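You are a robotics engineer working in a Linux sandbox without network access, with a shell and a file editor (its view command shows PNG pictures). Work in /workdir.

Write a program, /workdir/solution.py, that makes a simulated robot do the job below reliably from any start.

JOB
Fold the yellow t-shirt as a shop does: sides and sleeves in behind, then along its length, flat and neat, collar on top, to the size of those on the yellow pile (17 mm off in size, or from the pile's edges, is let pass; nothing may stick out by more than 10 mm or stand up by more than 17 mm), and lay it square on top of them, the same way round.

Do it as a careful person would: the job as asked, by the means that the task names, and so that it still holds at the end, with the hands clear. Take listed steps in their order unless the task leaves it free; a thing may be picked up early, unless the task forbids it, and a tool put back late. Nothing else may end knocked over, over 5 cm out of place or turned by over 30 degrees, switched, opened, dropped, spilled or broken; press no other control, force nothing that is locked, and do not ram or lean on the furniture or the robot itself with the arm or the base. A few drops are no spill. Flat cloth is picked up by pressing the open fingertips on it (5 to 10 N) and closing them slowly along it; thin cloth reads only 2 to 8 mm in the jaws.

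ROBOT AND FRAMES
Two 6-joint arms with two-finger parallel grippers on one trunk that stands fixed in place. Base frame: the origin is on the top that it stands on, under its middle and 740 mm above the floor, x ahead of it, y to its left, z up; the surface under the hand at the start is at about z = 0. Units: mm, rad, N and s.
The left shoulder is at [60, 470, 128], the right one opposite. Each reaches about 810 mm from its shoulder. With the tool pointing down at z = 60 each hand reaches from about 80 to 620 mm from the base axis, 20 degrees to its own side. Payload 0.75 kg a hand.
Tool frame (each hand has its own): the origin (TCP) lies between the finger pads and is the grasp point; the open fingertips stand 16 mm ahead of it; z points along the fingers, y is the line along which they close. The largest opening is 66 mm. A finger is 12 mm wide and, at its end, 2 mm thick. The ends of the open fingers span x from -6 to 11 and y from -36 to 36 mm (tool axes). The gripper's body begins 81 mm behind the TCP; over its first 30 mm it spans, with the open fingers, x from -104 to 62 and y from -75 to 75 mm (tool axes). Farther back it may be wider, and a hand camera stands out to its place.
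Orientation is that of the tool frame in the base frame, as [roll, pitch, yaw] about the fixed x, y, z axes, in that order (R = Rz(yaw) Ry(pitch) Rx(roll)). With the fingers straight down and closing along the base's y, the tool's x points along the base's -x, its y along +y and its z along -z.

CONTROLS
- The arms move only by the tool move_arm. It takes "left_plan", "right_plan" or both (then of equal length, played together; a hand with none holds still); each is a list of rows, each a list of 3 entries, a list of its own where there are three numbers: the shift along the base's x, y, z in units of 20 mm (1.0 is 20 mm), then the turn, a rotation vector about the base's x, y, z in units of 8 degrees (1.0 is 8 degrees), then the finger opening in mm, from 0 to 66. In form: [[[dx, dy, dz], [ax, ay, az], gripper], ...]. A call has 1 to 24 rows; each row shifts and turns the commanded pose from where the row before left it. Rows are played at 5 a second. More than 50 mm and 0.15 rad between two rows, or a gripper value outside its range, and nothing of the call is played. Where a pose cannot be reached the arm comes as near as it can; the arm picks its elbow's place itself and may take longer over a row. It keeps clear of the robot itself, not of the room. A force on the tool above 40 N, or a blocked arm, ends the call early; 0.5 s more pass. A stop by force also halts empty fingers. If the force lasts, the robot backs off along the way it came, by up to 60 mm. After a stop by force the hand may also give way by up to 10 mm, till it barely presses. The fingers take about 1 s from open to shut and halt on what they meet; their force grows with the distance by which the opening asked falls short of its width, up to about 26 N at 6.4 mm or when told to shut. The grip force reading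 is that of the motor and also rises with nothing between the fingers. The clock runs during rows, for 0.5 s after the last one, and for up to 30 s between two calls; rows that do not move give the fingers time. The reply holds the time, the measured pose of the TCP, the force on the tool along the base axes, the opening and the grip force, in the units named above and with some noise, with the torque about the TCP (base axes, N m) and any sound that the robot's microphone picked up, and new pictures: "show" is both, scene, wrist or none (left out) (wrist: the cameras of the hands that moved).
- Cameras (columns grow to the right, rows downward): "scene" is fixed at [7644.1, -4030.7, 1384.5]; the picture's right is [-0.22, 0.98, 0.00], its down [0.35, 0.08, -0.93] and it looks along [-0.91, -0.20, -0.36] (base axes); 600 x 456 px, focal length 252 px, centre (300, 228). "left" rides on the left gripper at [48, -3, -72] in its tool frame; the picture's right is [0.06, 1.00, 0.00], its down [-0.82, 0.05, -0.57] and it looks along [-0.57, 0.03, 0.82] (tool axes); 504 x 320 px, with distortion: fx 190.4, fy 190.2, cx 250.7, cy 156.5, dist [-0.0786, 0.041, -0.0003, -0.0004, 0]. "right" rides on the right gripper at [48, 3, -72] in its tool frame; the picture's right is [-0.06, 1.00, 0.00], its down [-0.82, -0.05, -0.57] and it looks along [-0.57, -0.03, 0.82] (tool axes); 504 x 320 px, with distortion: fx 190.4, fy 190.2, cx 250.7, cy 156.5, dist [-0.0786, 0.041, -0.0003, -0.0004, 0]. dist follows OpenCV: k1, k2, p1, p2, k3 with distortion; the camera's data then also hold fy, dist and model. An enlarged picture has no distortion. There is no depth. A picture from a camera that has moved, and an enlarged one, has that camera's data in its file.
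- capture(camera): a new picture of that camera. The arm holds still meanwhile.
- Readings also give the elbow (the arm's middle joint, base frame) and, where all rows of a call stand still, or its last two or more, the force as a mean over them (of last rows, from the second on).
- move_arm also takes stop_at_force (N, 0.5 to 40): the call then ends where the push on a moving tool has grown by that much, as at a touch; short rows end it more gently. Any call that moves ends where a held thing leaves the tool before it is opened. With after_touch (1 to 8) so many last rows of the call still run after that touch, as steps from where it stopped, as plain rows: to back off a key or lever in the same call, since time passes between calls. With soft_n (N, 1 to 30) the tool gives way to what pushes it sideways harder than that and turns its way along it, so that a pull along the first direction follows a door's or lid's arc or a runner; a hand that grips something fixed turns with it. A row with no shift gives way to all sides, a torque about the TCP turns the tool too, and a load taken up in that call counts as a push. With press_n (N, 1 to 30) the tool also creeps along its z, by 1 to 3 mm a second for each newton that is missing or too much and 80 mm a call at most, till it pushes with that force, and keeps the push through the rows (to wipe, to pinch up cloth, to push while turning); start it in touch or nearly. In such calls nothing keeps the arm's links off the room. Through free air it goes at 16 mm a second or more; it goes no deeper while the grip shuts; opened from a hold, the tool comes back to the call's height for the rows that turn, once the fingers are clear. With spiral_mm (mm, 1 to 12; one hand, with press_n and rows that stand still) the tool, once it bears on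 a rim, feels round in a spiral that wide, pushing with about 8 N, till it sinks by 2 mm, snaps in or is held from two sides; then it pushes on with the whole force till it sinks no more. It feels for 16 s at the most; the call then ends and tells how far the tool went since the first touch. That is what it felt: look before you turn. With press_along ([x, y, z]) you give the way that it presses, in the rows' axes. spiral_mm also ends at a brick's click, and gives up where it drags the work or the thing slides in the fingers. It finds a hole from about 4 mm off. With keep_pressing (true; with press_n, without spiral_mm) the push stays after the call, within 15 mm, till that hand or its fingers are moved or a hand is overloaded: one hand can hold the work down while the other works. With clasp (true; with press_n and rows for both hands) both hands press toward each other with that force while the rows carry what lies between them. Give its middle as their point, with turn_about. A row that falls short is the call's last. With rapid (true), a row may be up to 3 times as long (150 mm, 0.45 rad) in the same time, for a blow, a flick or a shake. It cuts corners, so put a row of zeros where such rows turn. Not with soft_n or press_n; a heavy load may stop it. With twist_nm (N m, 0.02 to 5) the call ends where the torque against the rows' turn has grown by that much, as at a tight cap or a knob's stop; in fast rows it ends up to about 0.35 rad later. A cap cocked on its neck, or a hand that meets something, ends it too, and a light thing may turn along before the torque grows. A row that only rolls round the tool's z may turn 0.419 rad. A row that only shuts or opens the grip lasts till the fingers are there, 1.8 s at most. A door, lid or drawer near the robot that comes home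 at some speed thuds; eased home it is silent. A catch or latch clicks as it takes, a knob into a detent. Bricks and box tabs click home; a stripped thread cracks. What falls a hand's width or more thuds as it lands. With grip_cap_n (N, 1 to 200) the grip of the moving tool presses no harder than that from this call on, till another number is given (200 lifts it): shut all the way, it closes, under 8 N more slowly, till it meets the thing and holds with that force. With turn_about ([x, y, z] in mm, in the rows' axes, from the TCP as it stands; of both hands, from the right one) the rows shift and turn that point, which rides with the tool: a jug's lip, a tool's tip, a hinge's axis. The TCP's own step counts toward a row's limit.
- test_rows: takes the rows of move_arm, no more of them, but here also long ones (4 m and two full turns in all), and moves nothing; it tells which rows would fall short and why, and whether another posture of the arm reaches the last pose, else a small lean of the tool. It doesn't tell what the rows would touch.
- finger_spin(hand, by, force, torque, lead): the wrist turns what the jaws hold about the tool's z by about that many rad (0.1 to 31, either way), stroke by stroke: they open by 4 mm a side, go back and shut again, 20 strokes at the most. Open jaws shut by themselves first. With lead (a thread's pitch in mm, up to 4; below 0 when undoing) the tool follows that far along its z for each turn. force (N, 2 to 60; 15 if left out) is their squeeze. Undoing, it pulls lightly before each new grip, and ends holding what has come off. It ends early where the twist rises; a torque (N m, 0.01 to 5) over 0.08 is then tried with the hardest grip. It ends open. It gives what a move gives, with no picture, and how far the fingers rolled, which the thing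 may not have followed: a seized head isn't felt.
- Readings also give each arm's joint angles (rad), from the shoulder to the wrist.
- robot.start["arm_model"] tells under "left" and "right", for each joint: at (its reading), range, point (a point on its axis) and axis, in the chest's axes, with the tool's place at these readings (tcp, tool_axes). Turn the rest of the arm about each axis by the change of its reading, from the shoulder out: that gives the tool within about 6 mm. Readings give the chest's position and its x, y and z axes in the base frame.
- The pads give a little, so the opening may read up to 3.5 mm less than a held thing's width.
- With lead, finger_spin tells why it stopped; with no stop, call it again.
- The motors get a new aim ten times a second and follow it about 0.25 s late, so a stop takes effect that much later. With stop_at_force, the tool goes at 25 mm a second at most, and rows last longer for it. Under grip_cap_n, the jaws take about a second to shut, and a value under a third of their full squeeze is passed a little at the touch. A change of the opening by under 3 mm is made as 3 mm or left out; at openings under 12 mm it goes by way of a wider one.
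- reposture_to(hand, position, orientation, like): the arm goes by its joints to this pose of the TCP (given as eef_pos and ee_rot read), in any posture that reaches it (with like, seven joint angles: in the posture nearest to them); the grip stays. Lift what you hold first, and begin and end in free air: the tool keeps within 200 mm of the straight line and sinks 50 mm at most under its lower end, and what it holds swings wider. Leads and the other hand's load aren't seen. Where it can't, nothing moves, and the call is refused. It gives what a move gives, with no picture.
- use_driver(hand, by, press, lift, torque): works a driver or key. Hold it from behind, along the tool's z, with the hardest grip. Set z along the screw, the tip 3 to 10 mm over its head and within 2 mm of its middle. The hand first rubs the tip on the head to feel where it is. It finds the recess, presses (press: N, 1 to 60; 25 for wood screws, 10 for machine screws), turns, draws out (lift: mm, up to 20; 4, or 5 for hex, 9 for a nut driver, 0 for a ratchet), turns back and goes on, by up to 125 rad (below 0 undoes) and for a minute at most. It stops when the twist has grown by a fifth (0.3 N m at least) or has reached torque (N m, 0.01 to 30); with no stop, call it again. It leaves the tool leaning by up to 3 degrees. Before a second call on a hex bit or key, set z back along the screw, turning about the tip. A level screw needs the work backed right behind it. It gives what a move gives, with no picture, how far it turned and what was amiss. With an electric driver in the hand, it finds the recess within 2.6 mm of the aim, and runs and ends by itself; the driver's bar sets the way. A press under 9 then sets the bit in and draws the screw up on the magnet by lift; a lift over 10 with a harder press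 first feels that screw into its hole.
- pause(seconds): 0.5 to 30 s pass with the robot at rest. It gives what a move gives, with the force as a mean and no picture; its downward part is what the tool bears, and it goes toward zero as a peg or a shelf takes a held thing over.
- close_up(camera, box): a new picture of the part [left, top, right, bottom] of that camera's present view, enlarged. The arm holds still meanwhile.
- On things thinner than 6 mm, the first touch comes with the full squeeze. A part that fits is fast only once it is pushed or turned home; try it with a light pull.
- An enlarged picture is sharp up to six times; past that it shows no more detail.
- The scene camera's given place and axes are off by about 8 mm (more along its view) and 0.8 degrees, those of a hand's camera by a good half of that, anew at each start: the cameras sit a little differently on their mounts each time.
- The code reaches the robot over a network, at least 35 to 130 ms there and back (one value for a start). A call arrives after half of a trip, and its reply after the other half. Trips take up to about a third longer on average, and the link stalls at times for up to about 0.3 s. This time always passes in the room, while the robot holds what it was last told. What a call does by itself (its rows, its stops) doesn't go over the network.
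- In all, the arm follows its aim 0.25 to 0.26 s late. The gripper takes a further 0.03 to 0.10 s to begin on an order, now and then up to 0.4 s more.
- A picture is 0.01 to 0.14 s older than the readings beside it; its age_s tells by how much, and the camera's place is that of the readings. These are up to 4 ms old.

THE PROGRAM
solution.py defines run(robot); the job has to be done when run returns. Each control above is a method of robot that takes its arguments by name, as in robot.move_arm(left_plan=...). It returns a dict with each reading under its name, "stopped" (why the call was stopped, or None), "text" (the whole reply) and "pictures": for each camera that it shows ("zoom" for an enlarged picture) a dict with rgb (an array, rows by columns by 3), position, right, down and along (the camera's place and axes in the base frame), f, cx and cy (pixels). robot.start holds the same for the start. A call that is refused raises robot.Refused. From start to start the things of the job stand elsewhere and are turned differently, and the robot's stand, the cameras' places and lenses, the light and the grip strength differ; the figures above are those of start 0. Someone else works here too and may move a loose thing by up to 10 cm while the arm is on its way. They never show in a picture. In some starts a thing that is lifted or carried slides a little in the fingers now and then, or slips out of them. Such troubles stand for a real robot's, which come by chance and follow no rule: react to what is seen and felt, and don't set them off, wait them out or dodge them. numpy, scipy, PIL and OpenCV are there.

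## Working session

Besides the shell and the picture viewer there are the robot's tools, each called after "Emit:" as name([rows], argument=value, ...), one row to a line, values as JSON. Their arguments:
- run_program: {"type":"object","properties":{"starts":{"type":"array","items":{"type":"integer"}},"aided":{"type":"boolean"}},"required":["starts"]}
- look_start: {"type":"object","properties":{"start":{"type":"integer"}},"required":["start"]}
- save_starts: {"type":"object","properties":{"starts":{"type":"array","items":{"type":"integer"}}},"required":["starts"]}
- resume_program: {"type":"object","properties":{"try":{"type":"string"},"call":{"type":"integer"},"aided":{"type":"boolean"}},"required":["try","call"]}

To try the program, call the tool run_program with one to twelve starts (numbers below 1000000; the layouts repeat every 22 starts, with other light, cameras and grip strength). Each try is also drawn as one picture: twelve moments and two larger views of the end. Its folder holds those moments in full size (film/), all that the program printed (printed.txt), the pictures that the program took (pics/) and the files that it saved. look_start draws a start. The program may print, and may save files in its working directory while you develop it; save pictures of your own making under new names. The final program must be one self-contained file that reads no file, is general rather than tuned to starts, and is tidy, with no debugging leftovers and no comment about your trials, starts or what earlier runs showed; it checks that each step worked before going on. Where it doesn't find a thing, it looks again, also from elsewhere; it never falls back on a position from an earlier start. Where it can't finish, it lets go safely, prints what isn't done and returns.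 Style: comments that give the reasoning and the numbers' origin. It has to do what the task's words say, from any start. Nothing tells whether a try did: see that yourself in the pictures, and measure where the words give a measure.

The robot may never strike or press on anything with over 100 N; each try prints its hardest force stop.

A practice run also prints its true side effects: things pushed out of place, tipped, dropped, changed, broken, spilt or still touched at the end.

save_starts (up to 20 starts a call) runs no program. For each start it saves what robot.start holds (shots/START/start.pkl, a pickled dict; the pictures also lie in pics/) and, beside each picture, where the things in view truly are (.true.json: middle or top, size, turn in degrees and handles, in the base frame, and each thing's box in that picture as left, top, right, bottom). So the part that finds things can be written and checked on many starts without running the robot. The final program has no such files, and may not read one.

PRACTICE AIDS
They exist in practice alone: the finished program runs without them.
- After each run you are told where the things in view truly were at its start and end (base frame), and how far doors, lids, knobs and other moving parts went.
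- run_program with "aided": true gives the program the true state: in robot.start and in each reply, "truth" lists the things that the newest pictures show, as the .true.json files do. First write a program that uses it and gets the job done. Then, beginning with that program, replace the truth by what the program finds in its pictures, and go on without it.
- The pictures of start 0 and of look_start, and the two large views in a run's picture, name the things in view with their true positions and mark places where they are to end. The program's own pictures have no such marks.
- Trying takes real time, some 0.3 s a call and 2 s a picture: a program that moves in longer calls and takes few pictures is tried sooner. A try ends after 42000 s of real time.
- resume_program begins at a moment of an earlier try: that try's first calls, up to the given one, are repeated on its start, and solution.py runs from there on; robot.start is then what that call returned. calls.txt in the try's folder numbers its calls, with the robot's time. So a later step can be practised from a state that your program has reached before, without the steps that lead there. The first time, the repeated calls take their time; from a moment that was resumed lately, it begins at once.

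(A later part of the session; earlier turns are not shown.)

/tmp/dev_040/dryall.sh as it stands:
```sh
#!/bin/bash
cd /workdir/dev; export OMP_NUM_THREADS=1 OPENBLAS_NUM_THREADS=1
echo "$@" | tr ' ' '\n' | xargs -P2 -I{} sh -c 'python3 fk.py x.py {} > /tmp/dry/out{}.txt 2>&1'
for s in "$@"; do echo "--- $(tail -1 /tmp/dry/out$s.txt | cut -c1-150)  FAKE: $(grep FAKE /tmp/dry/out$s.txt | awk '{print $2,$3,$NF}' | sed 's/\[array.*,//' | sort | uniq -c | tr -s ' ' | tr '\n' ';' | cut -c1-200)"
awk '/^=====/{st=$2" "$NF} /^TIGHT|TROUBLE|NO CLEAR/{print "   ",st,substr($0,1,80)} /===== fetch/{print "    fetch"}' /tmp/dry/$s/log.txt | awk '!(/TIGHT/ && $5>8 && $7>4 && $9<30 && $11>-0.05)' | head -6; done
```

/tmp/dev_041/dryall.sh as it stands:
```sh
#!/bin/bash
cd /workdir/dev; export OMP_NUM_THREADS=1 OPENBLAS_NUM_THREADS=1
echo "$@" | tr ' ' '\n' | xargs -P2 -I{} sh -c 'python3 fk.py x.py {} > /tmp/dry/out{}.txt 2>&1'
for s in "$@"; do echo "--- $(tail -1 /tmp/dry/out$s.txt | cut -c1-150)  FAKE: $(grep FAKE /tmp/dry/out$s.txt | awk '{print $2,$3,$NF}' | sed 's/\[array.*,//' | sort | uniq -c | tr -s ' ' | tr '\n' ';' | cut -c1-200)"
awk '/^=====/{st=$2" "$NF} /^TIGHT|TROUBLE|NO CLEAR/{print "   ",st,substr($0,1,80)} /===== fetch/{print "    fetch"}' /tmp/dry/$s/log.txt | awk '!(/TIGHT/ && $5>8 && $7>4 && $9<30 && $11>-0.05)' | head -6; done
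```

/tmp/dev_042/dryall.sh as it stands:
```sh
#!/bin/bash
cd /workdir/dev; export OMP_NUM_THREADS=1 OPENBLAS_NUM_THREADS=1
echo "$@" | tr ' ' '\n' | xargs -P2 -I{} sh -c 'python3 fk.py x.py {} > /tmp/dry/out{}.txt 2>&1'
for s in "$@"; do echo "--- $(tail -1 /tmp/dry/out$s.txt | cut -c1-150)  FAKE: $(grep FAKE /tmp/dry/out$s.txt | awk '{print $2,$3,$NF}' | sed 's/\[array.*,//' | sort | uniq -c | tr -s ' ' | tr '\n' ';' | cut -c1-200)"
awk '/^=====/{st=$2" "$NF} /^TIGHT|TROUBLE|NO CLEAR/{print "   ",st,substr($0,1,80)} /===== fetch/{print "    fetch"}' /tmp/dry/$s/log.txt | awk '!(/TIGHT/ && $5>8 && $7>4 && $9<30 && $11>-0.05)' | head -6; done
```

```bash
cd /workdir/dev; time ./dryall.sh 0 17; cmp ../solution.py /tmp/solution_042.py && echo same; cat p6_spread.py
```

```text
--- 0 sim time 329 cpu 24  FAKE: 
    stack 334 TIGHT arms 33 pole 19 intrusion 46 joints 0.01 0/18r[ 127. -303.   79.]p28i46 13
--- 17 sim time 494 cpu 34  FAKE: 
    fetch
    fetch
    fetch
    fetch
    stack 578 TIGHT arms 7 pole 28 intrusion 0 joints 0.01
    stack 578 TIGHT arms 7 pole 16 intrusion 0 joints 0.01
same


# ---------------------------------------------------------------------------
# Spreading the shirt: it is hung from two points and drawn onto the table,
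# by turns towards the robot and away from it, till it lies flat.
# ---------------------------------------------------------------------------
FLAT_AREA = 140000.     # of the shirt without a wrinkle, in square millimetres
PRINT = 3700            # the cells that the whole print covers in a plan view
WIDEST = 440.           # the span at which both hands still reach all over the work place


def far_ends(shirt, frame):
    """The two points of a heap that lie farthest apart, but away from the print, which marks the shirt's middle."""
    rim = shirt.plan.xy[np.abs(shirt.depth - min(21, 0.7 * shirt.depth.max())) < shirt.plan.cell / 2][::2]
    ink = shirt.printed()
    shy = np.zeros(len(rim))
    if len(ink) > 60:
        shy = np.maximum(0, 85 - np.linalg.norm(rim - np.median(ink, axis=0), axis=1))
    spans = np.linalg.norm(rim[:, None] - rim, axis=2)
    worth = spans * (spans < WIDEST) - shy[:, None] - shy
    pair = rim[list(np.unravel_index(worth.argmax(), worth.shape))]
    # The hand on the pile's side reaches round the pole, so it gets the point that lies farther out.
    outer = np.argmax(frame.local(pair) @ (1, -0.8))
    return {hand: pair[outer if sign < 0 else 1 - outer] for hand, sign in sides_of(frame).items()}


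def flaw(shirt, yoke, miss):
    """How badly the shirt is spread; 1 is about what the folding can put up with.

    A spread sleeve reaches out 200 to 250 mm.  One that is tucked in would end up crumpled inside the packet.
    """
    room = reaches(shirt, yoke)
    sleeves, hem = room[:, STATIONS < 170].max(1), room[:, -5:-2].mean(1)
    NOTE("flaw", (FLAT_AREA - shirt.area) / 15000, miss / 1.7, sleeves, hem, len(shirt.printed()))  # DEV
    return max(miss / 1.7, (250 - sleeves.min()) / 52, len(shirt.printed()) / 200,
               (FLAT_AREA - shirt.area) / 15000, (WIDTH + 5 - hem.sum()) / 15, np.ptp(hem) / 65)


def squaring(frame, points):
    """The turn that brings the line between the two hands' points square across the frame."""
    return wrap(heading(sides_of(frame)["left"] * frame.axes[1]) - heading(points["left"] - points["right"]))


class Hold:
    """A point for each hand to hang the shirt by, and the frame's end that they are then laid at: far (1) or near (-1).

    The fingers close along `across`, which a heap leaves free.
    `taut` tells that the cloth between the points lies flat.
    """

    def __init__(self, arms, frame, points, end, across=None, taut=False):
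        self.arms, self.frame, self.points, self.end, self.taut = arms, frame, points, end, taut
        line = points["left"] - points["right"]
        self.heap, self.across = across is None, heading(line) if across is None else across
        self.span, self.turn = np.linalg.norm(line), squaring(frame, points)
        self.spots, self.costs = {}, {}

    def within_reach(self):
        """Seeks spots at which both hands can pinch at once, with room in the wrists for the turn that follows."""
        beside, leans = None, inward_leans(self.points)
        for hand in farther_first(self.points):
            point, goal = self.points[hand], self.frame.world((LENGTH / 2, 150 * sides_of(self.frame)[hand]))
            self.spots[hand], self.costs[hand] = landing(
                self.arms, hand, point, 3 * self.heap, self.across, rad(90 if self.heap else 45), leans[hand],
                beside=beside, twist=self.turn - wrap(bearing(hand, goal) - bearing(hand, point)))
            descent = [posture(hand, shifted(self.spots[hand], z=z)) for z in (100, 0)]
            if min(pole_gap(hand, q, self.arms.side) for q in descent) < 12:
                self.costs[hand] += HOPELESS
            beside = posture(hand, self.spots[hand]) if self.costs[hand] < HOPELESS else None
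        NOTE("hold", self.end, round(math.degrees(self.turn)), self.points, self.costs)  # DEV
        return max(self.costs.values()) < HOPELESS

    def narrowed(self, shirt, share):
        """Like holds in which one hand has moved a share of the way to the other, where it may reach better."""
        for hand, point in self.points.items():
            point = point + share * (self.points[other(hand)] - point)
            if (1 - share) * self.span > 150 and shirt.inside([point])[0] > 10:     # 150: room for both grippers
                yield Hold(self.arms, self.frame, {**self.points, hand: point}, self.end, self.across)


def holds(arms, shirt, frame, end, wobble, inset):
    """The ways to take the shirt next, the best first.  `end` tells whose turn it is: the hem's (1) or the yoke's (-1).

    A shirt that shows neither is taken by two corners of whatever outline it has, chosen anew by the `wobble`.
    Corners are pinched `inset` from the edge.
    """
    (yoke, yoke_miss), (hem, hem_miss) = shirt.match(YOKE), shirt.match(HEM, 25)
    yoke_doubt, hem_doubt = yoke_miss / 2.6, hem_miss / 6.6      # other parts of an outline seldom fit better
    # A shirt that shows half of its print or more is turned over, by laying the held edge at the other end.
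    face = -1 if len(shirt.printed()) > PRINT / 2 else 1
    NOTE("doubts", round(yoke_doubt, 2), round(hem_doubt, 2), face, round(math.degrees(wrap(hem.angle + math.pi - frame.angle))))  # DEV

    def edge(angle, side):
        """By the two corners towards an angle; seen that way, the hands stand as in the frame (1) or swapped (-1)."""
        inner = shirt.core(inset)
        local = Frame((0, 0), angle).local(inner)
        corners = {h: inner[np.argmax(local @ (1, 0.8 * side * sign))] for h, sign in sides_of(frame).items()}
        return Hold(arms, frame, corners, side * face, angle)

    if min(yoke_doubt, hem_doubt) > 1:
        if shirt.area < 0.42 * FLAT_AREA:
            points = far_ends(shirt, frame)
            return [Hold(arms, frame, points, -1), Hold(arms, frame, {h: points[other(h)] for h in HANDS}, -1)]
        return [edge(frame.angle + wobble + math.pi * (side < 0), side) for side in (end, -end)]
    down = yoke.angle if yoke_doubt + 0.05 < hem_doubt else hem.angle + math.pi
    by_hem, by_yoke = edge(down, face), edge(down + math.pi, -face)
    by_hem.taut = abs(by_hem.span - (WIDTH - 30)) < 35
    shoulders = {h: yoke.world((60, 125 * face * sign)) for h, sign in sides_of(frame).items()}
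    if yoke_doubt < 0.87 and abs(wrap(yoke.angle - down)) < rad(30) and shirt.inside([*shoulders.values()]).min() > 5:
        by_yoke = Hold(arms, frame, shoulders, -1, yoke.angle, True)
    if abs(by_hem.turn) < rad(50):
        return [by_hem, by_yoke][::end]
    # The hands can turn the shirt by a good quarter.  One that lies the wrong way round is first hung by a side.
    sides = [edge(down + turn, side) for turn in (-math.pi / 2, math.pi / 2) for side in (-1, 1)]
    sides.sort(key=lambda hold: math.hypot(hold.turn, wrap(by_hem.turn - hold.turn)))    # the turn is shared evenly
    options = []
    for group in ([by_hem, by_yoke][::1 if hem_doubt < 1 else -1], sides):
        group = [hold for hold in group if abs(hold.turn) < rad(125)]
        options += group + [narrow for share in (0.2, 0.38) for hold in group for narrow in hold.narrowed(shirt, share)]
    return options


def seize(arms, point, z, across):
    """Pinches the cloth with the hand that reaches it best.  Returns that hand, if it got hold."""
    options = {h: landing(arms, h, point, z, across, rad(90)) for h in HANDS}
    hand = min(HANDS, key=lambda h: options[h][1] + (h != nearer(point)))
    spot, cost = options[hand]
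    if cost < HOPELESS:
        stand_back(arms, other(hand))
        stand_off(arms, {hand: spot})
        pinch(arms, {hand: spot}, 30, height=56, force=6)
        if Move(arms, [hand]).to({hand: shifted(spot, z=25)}).play() and holding(arms, [hand]):
            return hand
        set_down(arms)
    return None


def fetch(arms, point, goal):
    """Draws a point of the cloth a hand's length towards a goal.  Returns whether that could be done."""
    way, length = heading(goal - point), min(130, np.linalg.norm(goal - point))
    STAGE("fetch")  # DEV
    hand = seize(arms, point, 1, way)
    if hand:
        yaw = arms.spot[hand][3]
        options = [(abs(turn) / 20, aloft(arms, hand, point + length * towards(way + rad(turn)), 14, yaw)[0])
                   for turn in (0, -25, 25, -50, 50)]     # aside, if the pole is in the way
        Move(arms, [hand]).to({hand: easiest(options, lambda spot: worst_strain(arms, hand, spot))[0]}).play()
        let_go(arms, [hand], 36)
    return hand is not None


class Line:
    """Both hands, with the cloth held between them."""

    def __init__(self, arms):
        self.arms, self.held = arms, dict(arms.spot)
        line = (self.held["left"] - self.held["right"])[:2]
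        self.middle, self.span, self.side = self.held["right"][:2] + line / 2, np.linalg.norm(line), heading(line)

    def spots(self, centre, z, span, turn):
        """The spots that have the line's middle there and the line turned by that much, and their strain."""
        half = span / 2 * towards(self.side + turn)
        return both_aloft(self.arms, {"left": centre + half, "right": centre - half}, z,
                          {h: self.held[h][3] + turn for h in HANDS})

    def stretch(self):
        """Parts the hands step by step till the cloth holds them back.  Returns the span at which it is just taut."""
        arms = self.arms
        across = unit((arms.spot["left"] - arms.spot["right"])[:2])

        def spans():
            """The span that is asked for, and the one that is reached."""
            return np.array([(place("left") - place("right"))[:2] @ across for place in (arms.spot.get, arms.tip)])

        # The two arms give 2 mm for each newton and the grip slips at about 10 N, hence the short steps.
        slack = []
        while holding(arms, HANDS) and spans()[0] < WIDEST and all(strain(arms, h, arms.spot[h], 0) < 5 for h in HANDS):
            apart = {h: shifted(arms.spot[h], sign * 6.5 * across) for h, sign in zip(HANDS, (1, -1))}
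            Move(arms, HANDS).to(apart).play()
            slack.append(spans() @ (1, -1))
            if slack[-1] > min(*slack, 1) + 6:
                break
        NOTE("stretch", np.array(slack), spans())  # DEV
        return spans()[1] - 4


def trail(arms, frame):
    """If one hand holds the shirt, lifts it clear, shakes it loose and draws it out along the frame's middle."""
    held = [h for h in HANDS if arms.grip[h] == 0 and holding(arms, [h])]
    if len(held) == 1:
        hand = held[0]
        stand_back(arms, other(hand))
        start, aside, hang = arms.spot[hand], 45 * sides_of(frame)[hand], LENGTH + 50

        def spot(point, z):
            return aloft(arms, hand, point, z, start[3] + bearing(hand, point) - bearing(hand, start))[0]

        way = [(spot(frame.world((u, aside)), z), step) for u, z, step in (
            (200, hang, 42), (260, hang, 60), (170, hang, 60), (260, hang, 60),
            (380, hang - 50, 42), (90, 45, 42), (50, 14, 30))]
        # Straight up at first, unless the pole is in the way.
        top = way[0][0]
        lifts = [(4 * share, spot(start[:2] + (share * (top - start)[0], 0), max(start[2], 330)))
                 for share in (0, 0.5, 1)]
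        move = Move(arms, held).to({hand: easiest(lifts, lambda lift: worst_strain(arms, hand, lift, top))[0]}, 42)
        for place, step in way:
            move.to({hand: place}, step)
        move.play()
    set_down(arms)


def hang_and_lay(table, frame, hold):
    """Lifts the shirt by a hold till it hangs free, and draws it onto the frame.  Returns whether both hands kept it.

    If the span that makes it taut is not known, that is felt for, and the cloth is shaken out.
    """
    arms = table.arms
    STAGE(f"hang heap={hold.heap} end={hold.end}")  # DEV
    stand_off(arms, hold.spots)
    pinch(arms, hold.spots, 30 if hold.heap else 28, height=56 if hold.heap else 35, force=6)
    line, way = Line(arms), hold.end * frame.axes[0]
    if not (Move(arms, HANDS).to({h: at_height(s, 45) for h, s in line.held.items()}).play() and holding(arms, HANDS)):
        set_down(arms)
        return False
    # How long the cloth hangs; a heap is also dragged some way, which rolls out corners that have landed tucked under.
    length, drag = (300, 75) if hold.heap else (400 if hold.end > 0 else 380, 0)
    top, rest = max(length + 35, 370), frame.world((LENGTH - 27 if hold.end > 0 else 45, 0))
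    centre, turn = rest - way * (0.65 * length + 25), squaring(frame, line.held)
    # Only a small heap is sure to have slack between the hands.
    span = hold.span + 5 if hold.taut else line.span + (30 if hold.heap and line.span < 230 else -8)
    halfway = line.spots((line.middle + centre) / 2, 0.55 * top, (span + line.span) / 2, 0.7 * turn)[0]
    move = Move(arms, HANDS).to(halfway, 42).to(line.spots(centre, top, span, turn)[0], 42)
    if not hold.taut:
        move.play(learn=1)
        span, move = line.stretch(), Move(arms, HANDS)
        if not holding(arms, HANDS):
            trail(arms, frame)
            return False
        for shift in (50, -50, 50):
            move.to(line.spots(centre + way * shift, top, span - 10, turn)[0], 105 if top < 400 else 55)

    def trouble(place):
        spots, cost = line.spots(place, 12, span, turn)
        return cost + sum(max(0., 45 - table.pile.beyond(spot)) for spot in spots.values())

    shifts = itertools.product(-hold.end * np.arange(0, 91, 30), (-50, -25, 0, 25, 50))
    rest = easiest([(np.hypot(*shift) / 15, rest + np.array(shift) @ frame.axes) for shift in shifts], trouble)[0]
    NOTE("rest", frame.local(rest), span, round(math.degrees(turn)))  # DEV
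    # What is dragged comes down nearer to the middle between the arms, where both reach it well.
    touch = rest - way * (length + drag) - (0, 0.55 * drag * np.sign(frame.origin[1]))
    for place, z, step in ((touch - 10 * way, top, 42), (touch - 10 * way, top, 42), (touch, length - 15, 42),
                           (rest - 45 * way, 45, 42), (rest, 12, 30)):
        move.to(line.spots(place, z, span, turn)[0], step, rows=2)
    if not move.play():
        if not holding(arms, HANDS) and arms.tip("left")[2] > 150:
            trail(arms, frame)
            return False
        Move(arms, HANDS).to(line.spots(rest, 20, span, turn)[0]).play()
    let_go(arms, HANDS, 38, dict.fromkeys(HANDS, 8 * way))
    return True


def spread(table, shirt):
    """Gets the shirt to lie flat and face down, with its collar towards the robot.  Returns it and its yoke's frame."""
    arms, frame = table.arms, table.work_place()
    end, misses, area = 1, 0, 0.
    for attempt in range(22):
        # While the shirt opens up, the course is kept; where a pinch has missed, the next one is farther in.
        wobble = rad(45) * (0, 1, -1)[attempt % 3] * (shirt.area < area + 2000)
        options, area = holds(arms, shirt, frame, end, wobble, 17 + 12 * (misses % 3)), shirt.area
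        hold = next((hold for hold in options if hold.within_reach()), None)
        if hold is None:
            hand = max(HANDS, key=options[0].costs.get)
            goal = frame.world((LENGTH / 3, 70 * sides_of(frame)[hand]))
            if not (fetch(arms, options[0].points[hand], goal) or fetch(arms, shirt.centre, goal)):
                raise Trouble("the shirt is out of reach")
            FAKE(table, Frame(shirt.centre + (0.5 * (goal - shirt.centre)[0], 0), 2.4), "heap")  # DEV
            shirt = table.find_shirt(Frame((shirt.centre * 2 + goal) / 3, 0).area((-170, 170), (-170, 170)), 8)
            continue
        laid = hang_and_lay(table, frame, hold)
        FAKE(table, frame, "flat")  # DEV
        if attempt == 0:
            table.find_pile()     # it may have been moved meanwhile
            frame = table.work_place()
        shirt = table.find_shirt(frame.shirt_spots(), 5)
        yoke, miss = shirt.match(YOKE)
        if flaw(shirt, yoke, miss) < min(0.9 + 0.05 * attempt, 1.4) and abs(wrap(yoke.angle - frame.angle)) < rad(22):
            return shirt, yoke
        end, misses = (-hold.end, 0) if laid else (end, misses + 1)     # it is the end that hangs down that comes right
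    raise Trouble("the shirt would not spread out flat")


def unfold(table):
    """Undoes a folding that has gone wrong: one hand lifts the shirt by its collar, off the table or off the pile."""
    arms, frame, pile = table.arms, table.work_place(), table.pile
    for attempt in range(3):
        try:
            shirt = table.find_shirt(frame.shirt_spots(120, False), 10)
            points = shirt.core(14 + 6 * attempt)
            point, level = points[np.linalg.norm(points - frame.origin, axis=1).argmin()], 0
        except Trouble:
            point, level = pile.world((80 - 50 * attempt, 0)), pile.top
        STAGE("unfold")  # DEV
        if seize(arms, point, level, frame.angle + math.pi / 2):
            trail(arms, frame)
            FAKE(table, frame, "flat")  # DEV
            return table.find_shirt(frame.shirt_spots(), 8)
    raise Trouble("the shirt could not be picked up again")
real	0m35.233s
user	0m56.290s
sys	0m2.302s
```

```bash
cd /workdir/dev; cat head.py; cat p8_stack.py
```

```text
"""Folds the yellow t-shirt as a shop does and lays it on the yellow pile.

1. The arms are calibrated from the hand cameras' pictures, and the table and the pile are found.
2. The shirt is hung from both hands and drawn onto the table till it lies flat and face down.
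3. Its sides and sleeves are turned in over the back, and its tail is folded up.
4. The packet is lifted by its fold and laid on the pile, chest up and with its collar over the pile's.
5. It is drawn square, patted flat and measured.

Each pinch is checked by the jaws' opening and each step in pictures.  What has gone wrong is tried
again, if need be from step 2 on.  Lengths are in millimetres, angles in radians and forces in newtons.
"""


# ---------------------------------------------------------------------------
# Laying the folded shirt on the pile.
# ---------------------------------------------------------------------------
LEEWAY, JUT = 17., 10.    # what the job lets pass: in size and from the pile's edges, and for a bit that sticks out


def check_packet(packet, frame, spare):
    """The u of the packet's two ends, if it keeps the job's limits with some millimetres to spare."""
    collar, fold = np.percentile(frame.local(packet.points)[:, 0], [0.1, 99.5])
    room = reaches(packet, frame, np.arange(collar + 35, fold - 15, 10))
    size = np.array([fold - collar, np.percentile(room, 75, axis=1).sum()]) + (14, 6)     # laying adds this much
    NOTE("packet", frame.origin, round(frame.angle, 2), round(fold - collar), size.round(), (room.max(1) - np.median(room, axis=1)).round(), room.sum(0)[::4].round())  # DEV
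    jut = (room.max(1) - np.percentile(room, 75, axis=1)).max()
    if max(np.abs(size - PACKET).max() - LEEWAY, jut - JUT) > -spare:
        raise Trouble(f"the shirt has folded up untidily or to the wrong size, {size[0]:.0f} by {size[1]:.0f} mm")
    return collar, fold


def take_fold(table, packet, frame, spare):
    """Checks the packet and has both hands pinch its fold.  Returns that hold and the u of the packet's two ends."""
    for attempt in range(4):
        collar, last = check_packet(packet, frame, spare)
        table.find_pile()     # the last chance to see whether it has been moved
        KEEP("bare", _KEEP["piles"][-1]); KEEP("bare_T", TRUTH(table.arms, "folded yellow t-shirt")); NOTE("true pile", _KEEP["bare_T"]); STAGE("stack")  # DEV
        fold = End(table.arms, packet, frame, 32)
        if fold.take(13, 5.6 - 0.3 * attempt, 5):      # seven of the eight layers
            return fold, collar, last
        packet, frame = find_packet(table, frame)
    raise Trouble("the folded shirt could not be picked up")


def lay(fold, collar, last, target, top):
    """Lays the held packet chest up at a height, with its middle at a target that points to its collar.

    It is lifted by its fold till it hangs, let down beyond the collar's place and drawn back.
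    """
    arms, frame = fold.arms, fold.frame
    middle, grip = (collar + last) / 2, sum(fold.held.values())[0] / 2
    NOTE("grips", fold.held, collar, last)  # DEV
    # Where the packet would lie chest up: swung over about the line through the two grips (1), or as it is (-1).
    over = np.sign(frame.axes[0] @ target.axes[0])
    here = Frame(frame.world((grip + over * (grip - middle), 0)), heading(over * frame.axes[0]))
    if over < 0:      # laid like this, it is measured to land a little towards its fold and beyond its aim
        target = Frame(target.world((4, 0)) + 6 * unit(here.origin - target.origin), target.angle)
    between = Frame((here.origin + target.origin) / 2, here.angle + wrap(target.angle - here.angle) / 2)

    def spots(place, ahead, z, pitch):
        points = {h: place.world((middle - grip + ahead, over * v)) for h, (_, v) in fold.held.items()}
        # The thick cloth leaves the fingers straight and only then bends, as if they were 19 mm longer.
        depth = place.axes.T @ np.diag([-19, HELD]) @ place.axes
        return fold.spots(points, z, rad(pitch) * place.axes[0], wrap(place.angle - here.angle), depth)

    def go(steps, size, **options):
        if not holding(arms, HANDS):
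            trail(arms, frame)
            raise Trouble("the folded shirt has slipped from the fingers")
        move = Move(arms, HANDS)
        for step in steps:
            move.to(spots(*step)[0], size)
        move.play(**options)
        NOTE("hang", [arms.width(h) for h in HANDS], [np.r_[target.local(arms.tip(h)), arms.tip(h)[2]].round().tolist() for h in HANDS])  # DEV

    hang = grip - collar + 8
    high, low = hang + top + 20, hang + 25
    far = next((a for a in hang + np.arange(22, -30, -8) if spots(target, a, low, 10)[1] < 6), hang - 30)
    way = [(between, 0.6 * hang, high, 0)]
    if over < 0:      # a packet that has been brought round still has to pass in front of the pole
        way = [(between, -0.3 * hang, high, 0), (target, 0.2 * hang, high, 5)]
    go([(here, -0.25 * over * hang, 0.68 * hang, -12 * over), (here, -0.3 * over * hang, high, 0), *way,
        (target, far - 15, high, 10), (target, far, low, 10)], 36, learn=0.7)
    # The collar has to trail on something from the start, so that it stays behind.
    trailing = min(hang + 3, top + 0.75 * hang)
    go([(target, 0.65 * hang, trailing, 15), (target, 0.48 * hang, (trailing + top + 80) / 2, 20),
        (target, 0.3 * hang, top + 80, 25), (target, 29, top + 45, 20)], 26, learn=1)
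    go([(target, 2, top + 24, 15), (target, 2, top + 16, 15)], 16)
    let_go(arms, HANDS, fold.bite + 10, dict.fromkeys(HANDS, -20 * target.axes[0]))
    stand_back(arms, *HANDS)


def bring_round(table, packet, frame, spare):
    """Gets the packet to the pole's other side.  Returns it and its frame.

    Two arms that hold it cannot pass the pole, so they only turn it over, and one hand draws it there by its fold.
    """
    arms, hand = table.arms, other(nearer(table.pile.origin))
    # The track leads between the pole and that hand's arm, with 50 mm to spare on each side of the packet.
    signs = np.array([arms.side, np.sign(SHOULDER[hand][1])])
    start, *track = signs * [(310, 45), (90, 190), (0, 205), (-160, 180)]
    frame, hold = Frame(start, heading(signs * (-1, 0.4))), take_fold(table, packet, frame, spare)
    lay(*hold, Frame(start, frame.angle + math.pi), 0)
    frame = Frame(frame.world((-PACKET[0] / 2, 0)), frame.angle)
    for _ in range(6):
        FAKE(table, frame, "packet")  # DEV
        packet, frame = find_packet(table, frame)
        edge = frame.world((ends(packet, frame, 0)[1], 0))
        left = [point for point in track if arms.side * (edge - point)[0] > 15]
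        if not left:
            arms.side = -arms.side
            return packet, frame
        STAGE("draw")  # DEV
        grip = Grip(arms, hand, edge, -frame.axes[0], 32, 5, rad(8), rad(20))
        stand_back(arms, other(hand))
        if take(arms, {hand: grip}, 13, 49) and arms.width(hand) > 3:      # four layers at least, in the fold's middle
            move, roll = Move(arms, [hand]).to({hand: shifted(grip.spot, z=32)}), grip.spot[3] - frame.angle
            for point in np.vstack([np.linspace(a, b, 4)[1:] for a, b in zip([grip.spot[:2]] + left, left)]):
                # The packet swings in behind the hand like a cart that has its axle 135 mm from it.
                angle = heading(point - frame.world((55, 0)))
                frame = Frame(point - 190 * towards(angle), angle)
                move.to({hand: aloft(arms, hand, point, 32, roll + angle)[0]}, 20)
            move.to({hand: shifted(arms.spot[hand], z=-18)}).play()
        let_go(arms, [hand], 42, {hand: 20 * frame.axes[0]})
    raise Trouble("the folded shirt could not be drawn round the pole")


def stack(table, packet, frame, spare):
    """Lays the packet, which lies chest down, on the pile with its chest up."""
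    arms, pile, sides, strains = table.arms, table.pile, sides_of(table.pile), []
    yaws = {h: pile.angle - sign * math.pi / 2 for h, sign in sides.items()}
    for arms.side in (-table.side, table.side):      # how well the arms reach both ends of the pile from there
        strains.append(max(both_aloft(arms, {h: pile.world((u, 66 * sign)) for h, sign in sides.items()}, z, yaws)[1]
                           for u, z in ((-75, pile.top + 16), (100, 220))))
    NOTE("sides", strains)  # DEV
    if strains[0] < HOPELESS < strains[1]:
        packet, frame = bring_round(table, packet, frame, spare)
        spare -= 10      # it has already grown
    hold = take_fold(table, packet, frame, spare)
    lay(*hold, table.pile, table.pile.top)


class Lie:
    """How the packet lies on the pile, in the pile's frame."""

    def __init__(self, table):
        pile, views = table.pile, table.overlook()
        patches = cloth_patches(Plan(pile.origin, 190, 1.5), views, pile.top + 10)
        LAID(table, views)  # DEV
        if not patches or patches[0].inside(pile.spots(-35, (2, 2))).min() < 0 or len(patches[0].printed()) < PRINT / 2:
            raise Trouble("the shirt does not lie on the pile with its chest up")
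        shape = patches[0]
        self.ink = pile.local(shape.printed()).mean(0)
        # A collar that hangs over the pile's end looks short, but the print's middle is always 120 mm from its tips.
        self.ends = np.array([np.mean([ends(shape, pile, v)[0] for v in range(-54, 55, 18)]),
                              max(np.mean([ends(shape, pile, v, 35)[1] for v in (-45, 45)]), self.ink[0] + 115)])
        # Those are means; the collar's tips reach farther, and so does a corner of a fold that lies aslant.
        self.tips = np.percentile(np.r_[pile.local(shape.outline)[:, 0], self.ends], [0, 100])
        self.stations = np.linspace(self.ends[0] + 30, self.ends[1] - 50, 7)
        seen = reaches(shape, pile, self.stations)
        seen += 0.3 * np.maximum(seen - PACKET[1] / 2 - 3, 0)      # a side that hangs over looks short too
        # From here the pile's own outline seems to reach out 85 mm; the packet's side may lie farther in than that.
        self.sides = np.where(seen < 88, np.minimum(seen, PACKET[1] - 4 - seen[::-1]), seen)
        self.skew = np.poly1d(np.polyfit(self.stations, (self.sides[0] - self.sides[1]) / 2, 1))
        # A sleeve or a corner that sticks out shows as a step in a side, within 15 mm along it.
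        close = reaches(shape, pile, np.arange(self.ends[0] + 25, self.ink[0] + 92, 3))
        self.size = np.array([np.ptp(self.tips), close.sum(0).max()])
        self.jut = np.abs(close[:, 5:] - close[:, :-5]).max()
        NOTE("lies", self.ends.round(), *seen[:, ::2].round().astype(int), self.ink.round(), self.skew([-85, 75]).round(), self.size.round(), round(self.jut))  # DEV

    def worst(self):
        """By how much the worst measure passes its limit (below 0 if all are kept), and that measure in words."""
        edges = np.r_[np.abs([*self.tips, *self.ends + (-3, 3)]) - PACKET[0] / 2, self.sides.max(1) - PACKET[1] / 2]
        off, size = np.abs(edges).max(), np.abs(self.size - PACKET).max()
        return max((off - LEEWAY, f"lies {off:.0f} mm from an edge of the pile"),
                   (size - LEEWAY, f"is {size:.0f} mm off in size"),
                   (self.jut - JUT, f"has a bit that sticks out by {self.jut:.0f} mm"))

    def remedy(self):
        """The edge to pinch, the way in from it and the way to draw it, to undo the worst error; None if it is small.

        A side that is drawn near one end turns the packet about its other end.
        """
        along = self.ends.mean() + 2
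        end, u = max((-85, -62), (75, 52), key=lambda pair: abs(self.skew(pair[0])))
        if along > max(9, abs(self.skew(end))):
            fold = np.array([max(self.ends[0], self.ends[1] - PACKET[0]), self.skew(-100)])
            return fold, np.array([1, 0]), np.array([-along, 0])
        if abs(self.skew(end)) < 12 and along > -12:     # drawing at a side also widens the packet a little
            return None
        sign = -np.sign(self.skew(end))
        edge = np.array([u, sign * np.interp(u, self.stations, self.sides[int(sign < 0)])])
        lengthwise = np.sign(u) * max(np.sign(u) * (60 * sign * self.skew[1] - along), -9)     # more would buckle it
        return edge, np.array([0, -sign]), np.array([lengthwise, -self.skew(u)])


def tug(table, edge, inward, way):
    """Pinches the packet's edge on the pile, lifts it a little and draws it along.  All is given in the pile's frame.

    The pile holds the cloth too fast for it to be pushed, and a pinch of only the upper layers would just shear it.
    """
    arms, pile = table.arms, table.pile
    # The second try is nearer to the side's middle, in case the tail ends short.
    first, second = pile.world([edge, (edge + (edge @ inward) * inward) / 2])
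    inward, way = inward @ pile.axes, way @ pile.axes
    for edge, bite, least in ((first, 30, 4.8), (second, 37, 3.4)):
        grips = {h: Grip(arms, h, edge, inward, bite, 6, rad(8), rad(30), level=pile.top) for h in HANDS}
        hand = min(HANDS, key=lambda h: grips[h].cost + 2 * (h != nearer(edge)))
        grip = grips[hand]
        STAGE("shift"); NOTE("lies tug", hand, pile.local(edge).round(), (way @ pile.axes.T).round(), round(grip.cost, 1))  # DEV
        if grip.cost > HOPELESS:
            return False
        stand_back(arms, other(hand))
        stand_off(arms, {hand: grip.start()})
        pinch(arms, {hand: grip.start()}, grip.opening, {hand: grip.stage}, 49, 7)
        spot, full = shifted(grip.spot, arms.tip(hand)[:2] - grip.spot[:2], 12), arms.width(hand) > least
        move = Move(arms, [hand]).to({hand: spot}, 14)
        if full:
            move.to({hand: shifted(spot, z=12)}).to({hand: shifted(spot, way, 12)}, 8)
            move.to().to({hand: shifted(spot, way)}, 10)
        move.play()
        let_go(arms, [hand], bite + 10, {hand: -20 * inward})
        if full:
            return True
    return False


def pat(table, pinched):
    """Presses the air out of the packet on the pile, from the sleeves, which bulge most, to the fold.

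    The edges that have been pinched, which leaves a ridge, come last.
    """
    arms, pile, hand = table.arms, table.pile, nearer(table.pile.origin)
    STAGE("pat")  # DEV
    first = landing(arms, hand, pile.origin, pile.top + 10, pile.angle + math.pi / 2, rad(20))[0]
    places = [(u, v * (-1) ** k) for k, u in enumerate((52, 10, -36, -82)) for v in (42, -42)]
    places += [np.clip(edge, (-95, -58), (95, 58)) for edge in pinched]
    spots = [aloft(arms, hand, pile.world(place), first[2], first[3])[0] for place in places]
    stand_back(arms, other(hand))
    stand_off(arms, {hand: spots[0]})
    move = Move(arms, [hand])
    for spot in spots:
        above = {hand: shifted(spot, z=45)}
        move.to(above, grip=50).to().to({hand: spot}, 16).to({hand: pressing(hand, spot, 2, 50)}).to().to(above, 25)
    move.to({hand: shifted(spots[-1], z=120)}).play()


def square_up(table, spare):
    """Draws the packet square with the pile where that is needed, pats it flat and checks it.  Returns its size."""
    pinched = []
    while len(pinched) < 3 and (remedy := Lie(table).remedy()):
        pinched.append(remedy[0] + remedy[2])
        if not tug(table, *remedy):
            break
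    pat(table, pinched)
    lie = Lie(table)
    excess, measure = lie.worst()
    if excess > -max(spare, 0):
        raise Trouble(f"the folded shirt {measure}")
    return lie.size


# ---------------------------------------------------------------------------
# The whole job.
# ---------------------------------------------------------------------------
def fold_and_stack(table):
    """Goes through all the steps, and begins again where one has failed.  Returns the folded shirt's size."""
    # The measuring is good to about 2 mm, which the first rounds keep in hand; the last one stacks what it has got.
    spares = (2, 1, 0, -10)
    for attempt, spare in enumerate(spares):
        try:
            table.arms.side = table.side
            shirt, yoke = spread(table, unfold(table) if attempt else table.find_shirt(table.heap, 10))
            shirt, yoke = UPSET(table, shirt, yoke)  # DEV
            strip, frame = fold_sides(table, shirt, yoke)
            packet, frame = fold_length(table, strip, frame)
            FAIL("packet")  # DEV
            stack(table, packet, frame, spare)
            return square_up(table, spare)
        except (Trouble, table.arms.robot.Refused) as trouble:
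            NOTE("TROUBLE", trouble)  # DEV
            if attempt == len(spares) - 1:
                raise
            print(f"Beginning again: {trouble}.")
            set_down(table.arms)


def run(robot):
    arms = Arms(robot)
    try:
        table = Table(arms, survey(arms))
        PICK(table.pile)  # DEV
        length, width = fold_and_stack(table)
        print(f"The shirt is folded to {length:.0f} by {width:.0f} mm and lies on the pile.")
    except Exception as trouble:      # whatever it is, it is told, and the hands let go
        print(f"The shirt does not lie neatly folded on the pile: {trouble}.")
        import traceback; NOTE("CRASH", traceback.format_exc())  # DEV
    finally:
        DUMP()  # DEV
        with contextlib.suppress(Trouble, robot.Refused):
            set_down(arms)
            stand_back(arms, *HANDS)
```

```bash
cd /workdir/dev; python3 final.py; diff /tmp/solution_042.py ../solution.py; cp ../solution.py /tmp/solution_043.py; rm -rf /tmp/dev_043; mkdir /tmp/dev_043; cp p*.py head.py x.py /tmp/dev_043/
```

```text
2253 lines; over 120: 0 longest 120
[]
1521a1522,1528
>     def narrowed(self, shirt, share):
>         """Like holds in which one hand has moved a share of the way to the other, where it may reach better."""
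>         for hand, point in self.points.items():
>             point = point + share * (self.points[other(hand)] - point)
>             if (1 - share) * self.span > 150 and shirt.inside([point])[0] > 10:     # 150: room for both grippers
>                 yield Hold(self.arms, self.frame, {**self.points, hand: point}, self.end, self.across)
> 
1556,1557c1563,1568
<     sides.sort(key=lambda hold: abs(hold.turn))
<     return [hold for hold in [by_hem, by_yoke][::1 if hem_doubt < 1 else -1] + sides if abs(hold.turn) < rad(125)]
---
>     sides.sort(key=lambda hold: math.hypot(hold.turn, wrap(by_hem.turn - hold.turn)))    # the turn is shared evenly
>     options = []
>     for group in ([by_hem, by_yoke][::1 if hem_doubt < 1 else -1], sides):
>         group = [hold for hold in group if abs(hold.turn) < rad(125)]
>         options += group + [narrow for share in (0.2, 0.38) for hold in group for narrow in hold.narrowed(shirt, share)]
>     return options
```

Emit:
run_program(starts=[567,589,551,552,553,554,555,556,557,558,559,560])

```text
start 567: the program ran to its end; ended at 1600 s after 1489 calls; force stops 0; side effects: none; picture: runs/043_start567/film.png
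truly, at the start (base frame, mm): 
truly, at the end (base frame, mm): yellow t-shirt middle [44.0, 234.0, 74.0], its own corners (two of the hem, then the upper outer ends) [[-40.0, 202.0, 75.0], [-52.0, 258.0, 75.0], [22.0, 229.0, 79.0], [-15.0, 231.0, 67.0]], the middle of its top edge [-70.0, 226.0, 64.0], 27% lying open; folded yellow t-shirt middle [38.0, 229.0, 52.0], turned 100.0 degrees; folded yellow t-shirt middle [37.0, 228.0, 31.0], turned 101.0 degrees; folded yellow t-shirt middle [32.0, 235.0, 10.0], turned 99.0 degrees
Beginning again: the folded shirt lies 23 mm from an edge of the pile.
Beginning again: the shirt has folded up untidily or to the wrong size, 247 by 239 mm.
The shirt is folded to 232 by 189 mm and lies on the pile.

start 589: the program ran to its end; ended at 1570 s after 1366 calls; force stops 0; side effects: none; picture: runs/043_start589/film.png
truly, at the start (base frame, mm): 
truly, at the end (base frame, mm): yellow t-shirt middle [47.0, 235.0, 75.0], its own corners (two of the hem, then the upper outer ends) [[-53.0, 211.0, 76.0], [-65.0, 248.0, 72.0], [18.0, 234.0, 72.0], [17.0, 291.0, 75.0]], the middle of its top edge [-60.0, 214.0, 76.0], 26% lying open; folded yellow t-shirt middle [38.0, 229.0, 52.0], turned 100.0 degrees; folded yellow t-shirt middle [37.0, 228.0, 31.0], turned 101.0 degrees; folded yellow t-shirt middle [32.0, 235.0, 10.0], turned 99.0 degrees
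Beginning again: the folded shirt is 18 mm off in size.
The shirt is folded to 226 by 190 mm and lies on the pile.

start 551: the program ran to its end; ended at 435 s after 460 calls; force stops 0; side effects: none; picture: runs/043_start551/film.png
truly, at the start (base frame, mm): yellow t-shirt middle [175.0, 46.0, 24.0], its own corners (two of the hem, then the upper outer ends) [[181.0, 76.0, 1.0], [161.0, 61.0, 1.0], [177.0, -8.0, 1.0], [108.0, 93.0, 7.0]], the middle of its top edge [231.0, 22.0, 10.0], 23% lying open; tape roll middle [490.0, -533.0, 24.0], turned -94.0 degrees; folded yellow t-shirt middle [197.0, -209.0, 52.0], turned -109.0 degrees; card box middle [721.0, -528.0, 18.0], turned 94.0 degrees; forme leaflet middle [491.0, -825.0, 133.0], turned -4.0 degrees
truly, at the end (base frame, mm): yellow t-shirt middle [195.0, -205.0, 75.0], its own corners (two of the hem, then the upper outer ends) [[263.0, -209.0, 71.0], [267.0, -262.0, 72.0], [254.0, -181.0, 83.0], [220.0, -256.0, 73.0]], the middle of its top edge [314.0, -247.0, 57.0], 29% lying open; folded yellow t-shirt middle [197.0, -209.0, 52.0], turned -109.0 degrees; folded yellow t-shirt middle [194.0, -212.0, 31.0], turned -108.0 degrees; folded yellow t-shirt middle [198.0, -218.0, 10.0], turned -111.0 degrees
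The shirt is folded to 240 by 191 mm and lies on the pile.

start 552: the program ran to its end; ended at 384 s after 388 calls; force stops 0; side effects: none; picture: runs/043_start552/film.png
truly, at the start (base frame, mm): tape roll middle [543.0, -297.0, 24.0], turned -76.0 degrees; forme leaflet middle [634.0, -574.0, 133.0], turned 14.0 degrees; folded yellow t-shirt middle [255.0, -171.0, 52.0], turned -82.0 degrees; folded yellow t-shirt middle [255.0, -176.0, 31.0], turned -81.0 degrees; folded yellow t-shirt middle [262.0, -182.0, 10.0], turned -84.0 degrees; wood type e block middle [489.0, -815.0, 12.0], turned 14.0 degrees; flower ornament middle [425.0, -831.0, 12.0], turned 14.0 degrees; wood type f block middle [361.0, -848.0, 12.0], turned 14.0 degrees; card box middle [517.0, 739.0, 18.0], turned 99.0 degrees
truly, at the end (base frame, mm): yellow t-shirt middle [247.0, -170.0, 75.0], its own corners (two of the hem, then the upper outer ends) [[314.0, -111.0, 72.0], [334.0, -179.0, 75.0], [269.0, -145.0, 82.0], [273.0, -196.0, 72.0]], the middle of its top edge [365.0, -152.0, 64.0], 28% lying open; folded yellow t-shirt middle [255.0, -171.0, 52.0], turned -82.0 degrees; folded yellow t-shirt middle [255.0, -176.0, 31.0], turned -81.0 degrees; folded yellow t-shirt middle [262.0, -182.0, 10.0], turned -84.0 degrees
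The shirt is folded to 235 by 190 mm and lies on the pile.

start 553: the program ran to its end; ended at 423 s after 438 calls; force stops 0; side effects: none; picture: runs/043_start553/film.png
truly, at the start (base frame, mm): yellow t-shirt middle [75.0, 173.0, 24.0], its own corners (two of the hem, then the upper outer ends) [[70.0, 203.0, 1.0], [56.0, 182.0, 1.0], [95.0, 123.0, 1.0], [-5.0, 195.0, 7.0]], the middle of its top edge [136.0, 169.0, 10.0], 23% lying open; tape roll middle [561.0, -355.0, 24.0], turned -83.0 degrees; forme leaflet middle [617.0, -641.0, 133.0], turned 7.0 degrees; folded yellow t-shirt middle [175.0, -168.0, 52.0], turned -98.0 degrees; folded yellow t-shirt middle [178.0, -177.0, 10.0], turned -100.0 degrees; wood type e block middle [443.0, -862.0, 12.0], turned 7.0 degrees; flower ornament middle [378.0, -871.0, 12.0], turned 7.0 degrees
truly, at the end (base frame, mm): yellow t-shirt middle [163.0, -167.0, 76.0], its own corners (two of the hem, then the upper outer ends) [[276.0, -137.0, 68.0], [256.0, -218.0, 70.0], [164.0, -139.0, 87.0], [172.0, -203.0, 79.0]], the middle of its top edge [278.0, -177.0, 64.0], 28% lying open; folded yellow t-shirt middle [175.0, -168.0, 52.0], turned -98.0 degrees; folded yellow t-shirt middle [173.0, -173.0, 31.0], turned -97.0 degrees; folded yellow t-shirt middle [178.0, -177.0, 10.0], turned -100.0 degrees
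The shirt is folded to 227 by 200 mm and lies on the pile.

start 554: the program ran to its end; ended at 459 s after 424 calls; force stops 0; side effects: none; picture: runs/043_start554/film.png
truly, at the start (base frame, mm): yellow t-shirt middle [45.0, 149.0, 24.0], its own corners (two of the hem, then the upper outer ends) [[23.0, 170.0, 1.0], [25.0, 145.0, 1.0], [90.0, 119.0, 1.0], [-32.0, 120.0, 7.0]], the middle of its top edge [97.0, 181.0, 10.0], 23% lying open; tape roll middle [534.0, -348.0, 24.0], turned -77.0 degrees; forme leaflet middle [617.0, -627.0, 133.0], turned 13.0 degrees; folded yellow t-shirt middle [222.0, -191.0, 52.0], turned -67.0 degrees; folded yellow t-shirt middle [221.0, -186.0, 31.0], turned -66.0 degrees; folded yellow t-shirt middle [229.0, -189.0, 10.0], turned -69.0 degrees; card box middle [536.0, 688.0, 18.0], turned 98.0 degrees; wood type e block middle [466.0, -864.0, 12.0], turned 13.0 degrees; card box middle [754.0, -278.0, 18.0], turned 111.0 degrees
truly, at the end (base frame, mm): yellow t-shirt middle [213.0, -198.0, 75.0], its own corners (two of the hem, then the upper outer ends) [[278.0, -119.0, 68.0], [315.0, -201.0, 67.0], [228.0, -191.0, 83.0], [215.0, -191.0, 68.0]], the middle of its top edge [316.0, -148.0, 64.0], 28% lying open; folded yellow t-shirt middle [222.0, -191.0, 52.0], turned -67.0 degrees; folded yellow t-shirt middle [221.0, -186.0, 31.0], turned -66.0 degrees; folded yellow t-shirt middle [229.0, -189.0, 10.0], turned -69.0 degrees
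The shirt is folded to 226 by 192 mm and lies on the pile.

start 555: the program ran to its end; ended at 390 s after 441 calls; force stops 0; side effects: none; picture: runs/043_start555/film.png
truly, at the start (base frame, mm): yellow t-shirt middle [175.0, 26.0, 24.0], its own corners (two of the hem, then the upper outer ends) [[165.0, 55.0, 1.0], [155.0, 32.0, 1.0], [201.0, -22.0, 1.0], [93.0, 37.0, 7.0]], the middle of its top edge [235.0, 29.0, 10.0], 23% lying open; tape roll middle [458.0, -570.0, 24.0], turned -94.0 degrees; card box middle [688.0, -566.0, 18.0], turned 94.0 degrees; folded yellow t-shirt middle [197.0, -212.0, 52.0], turned -124.0 degrees; folded yellow t-shirt middle [194.0, -207.0, 31.0], turned -123.0 degrees; forme leaflet middle [457.0, -862.0, 133.0], turned -4.0 degrees; card box middle [757.0, 422.0, 18.0], turned 81.0 degrees
truly, at the end (base frame, mm): yellow t-shirt middle [191.0, -204.0, 74.0], its own corners (two of the hem, then the upper outer ends) [[293.0, -218.0, 74.0], [242.0, -287.0, 73.0], [231.0, -197.0, 80.0], [182.0, -255.0, 75.0]], the middle of its top edge [289.0, -275.0, 64.0], 29% lying open; folded yellow t-shirt middle [197.0, -212.0, 52.0], turned -124.0 degrees; folded yellow t-shirt middle [194.0, -207.0, 31.0], turned -123.0 degrees; folded yellow t-shirt middle [196.0, -216.0, 10.0], turned -126.0 degrees
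The shirt is folded to 234 by 197 mm and lies on the pile.

start 556: the program ran to its end; ended at 482 s after 502 calls; force stops 0; side effects: none; picture: runs/043_start556/film.png
truly, at the start (base frame, mm): tape roll middle [328.0, -565.0, 24.0], turned -104.0 degrees; card box middle [556.0, -602.0, 18.0], turned 84.0 degrees; forme leaflet middle [277.0, -853.0, 133.0], turned -14.0 degrees
truly, at the end (base frame, mm): yellow t-shirt middle [198.0, -175.0, 74.0], its own corners (two of the hem, then the upper outer ends) [[283.0, -166.0, 68.0], [285.0, -215.0, 72.0], [244.0, -239.0, 72.0], [247.0, -136.0, 77.0]], the middle of its top edge [314.0, -194.0, 64.0], 27% lying open; folded yellow t-shirt middle [203.0, -176.0, 52.0], turned -103.0 degrees; folded yellow t-shirt middle [205.0, -175.0, 31.0], turned -102.0 degrees; folded yellow t-shirt middle [206.0, -183.0, 10.0], turned -105.0 degrees
The shirt is folded to 230 by 185 mm and lies on the pile.

start 557: the program ran to its end; ended at 904 s after 923 calls; force stops 0; side effects: none; picture: runs/043_start557/film.png
truly, at the start (base frame, mm): tape roll middle [468.0, -520.0, 24.0], turned -97.0 degrees; card box middle [699.0, -528.0, 18.0], turned 91.0 degrees; forme leaflet middle [452.0, -811.0, 133.0], turned -7.0 degrees
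truly, at the end (base frame, mm): yellow t-shirt middle [222.0, -153.0, 76.0], its own corners (two of the hem, then the upper outer ends) [[301.0, -148.0, 77.0], [316.0, -194.0, 73.0], [269.0, -136.0, 85.0], [232.0, -149.0, 71.0]], the middle of its top edge [332.0, -169.0, 65.0], 28% lying open; folded yellow t-shirt middle [226.0, -151.0, 52.0], turned -99.0 degrees; folded yellow t-shirt middle [225.0, -152.0, 31.0], turned -98.0 degrees; folded yellow t-shirt middle [230.0, -160.0, 10.0], turned -101.0 degrees
Beginning again: the shirt has folded up untidily or to the wrong size, 226 by 193 mm.
The shirt is folded to 225 by 189 mm and lies on the pile.

start 558: the program ran to its end; ended at 370 s after 346 calls; force stops 0; side effects: none; picture: runs/043_start558/film.png
truly, at the start (base frame, mm): tape roll middle [467.0, -464.0, 24.0], turned -94.0 degrees; forme leaflet middle [465.0, -756.0, 133.0], turned -4.0 degrees; folded yellow t-shirt middle [239.0, -199.0, 52.0], turned -126.0 degrees; card box middle [698.0, -461.0, 18.0], turned 94.0 degrees; folded yellow t-shirt middle [236.0, -194.0, 31.0], turned -125.0 degrees; folded yellow t-shirt middle [237.0, -202.0, 10.0], turned -128.0 degrees
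truly, at the end (base frame, mm): yellow t-shirt middle [228.0, -189.0, 74.0], its own corners (two of the hem, then the upper outer ends) [[297.0, -234.0, 77.0], [264.0, -285.0, 72.0], [276.0, -155.0, 79.0], [216.0, -241.0, 76.0]], the middle of its top edge [329.0, -249.0, 65.0], 28% lying open; folded yellow t-shirt middle [239.0, -199.0, 52.0], turned -126.0 degrees; folded yellow t-shirt middle [236.0, -194.0, 31.0], turned -125.0 degrees; folded yellow t-shirt middle [237.0, -202.0, 10.0], turned -128.0 degrees
The shirt is folded to 228 by 191 mm and lies on the pile.

start 559: the program ran to its end; ended at 350 s after 360 calls; force stops 0; side effects: none; picture: runs/043_start559/film.png
truly, at the start (base frame, mm): yellow t-shirt middle [161.0, 97.0, 24.0], its own corners (two of the hem, then the upper outer ends) [[140.0, 119.0, 1.0], [141.0, 93.0, 1.0], [206.0, 66.0, 1.0], [83.0, 70.0, 7.0]], the middle of its top edge [214.0, 127.0, 10.0], 23% lying open; tape roll middle [545.0, -455.0, 24.0], turned -84.0 degrees; forme leaflet middle [595.0, -743.0, 133.0], turned 6.0 degrees; folded yellow t-shirt middle [125.0, -231.0, 52.0], turned -97.0 degrees; card box middle [670.0, 573.0, 18.0], turned 91.0 degrees; card box middle [772.0, -411.0, 18.0], turned 104.0 degrees
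truly, at the end (base frame, mm): yellow t-shirt middle [123.0, -230.0, 75.0], its own corners (two of the hem, then the upper outer ends) [[200.0, -223.0, 65.0], [202.0, -283.0, 69.0], [168.0, -190.0, 85.0], [144.0, -200.0, 80.0]], the middle of its top edge [242.0, -247.0, 57.0], 28% lying open; folded yellow t-shirt middle [125.0, -231.0, 52.0], turned -97.0 degrees; folded yellow t-shirt middle [124.0, -237.0, 31.0], turned -95.0 degrees; folded yellow t-shirt middle [129.0, -242.0, 10.0], turned -98.0 degrees
The shirt is folded to 224 by 188 mm and lies on the pile.

start 560: the program ran to its end; ended at 525 s after 522 calls; force stops 0; side effects: none; picture: runs/043_start560/film.png
truly, at the start (base frame, mm): yellow t-shirt middle [124.0, 121.0, 24.0], its own corners (two of the hem, then the upper outer ends) [[115.0, 150.0, 1.0], [104.0, 128.0, 1.0], [150.0, 73.0, 1.0], [42.0, 133.0, 7.0]], the middle of its top edge [184.0, 124.0, 10.0], 23% lying open; tape roll middle [567.0, -378.0, 24.0], turned -77.0 degrees; forme leaflet middle [654.0, -656.0, 133.0], turned 13.0 degrees; folded yellow t-shirt middle [201.0, -210.0, 52.0], turned -96.0 degrees; folded yellow t-shirt middle [198.0, -212.0, 31.0], turned -95.0 degrees; folded yellow t-shirt middle [203.0, -216.0, 10.0], turned -97.0 degrees
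truly, at the end (base frame, mm): yellow t-shirt middle [193.0, -216.0, 75.0], its own corners (two of the hem, then the upper outer ends) [[258.0, -172.0, 74.0], [282.0, -244.0, 69.0], [205.0, -193.0, 89.0], [199.0, -244.0, 72.0]], the middle of its top edge [312.0, -218.0, 64.0], 28% lying open; folded yellow t-shirt middle [201.0, -210.0, 52.0], turned -96.0 degrees; folded yellow t-shirt middle [198.0, -212.0, 31.0], turned -95.0 degrees; folded yellow t-shirt middle [203.0, -216.0, 10.0], turned -97.0 degrees
The shirt is folded to 230 by 191 mm and lies on the pile.
```

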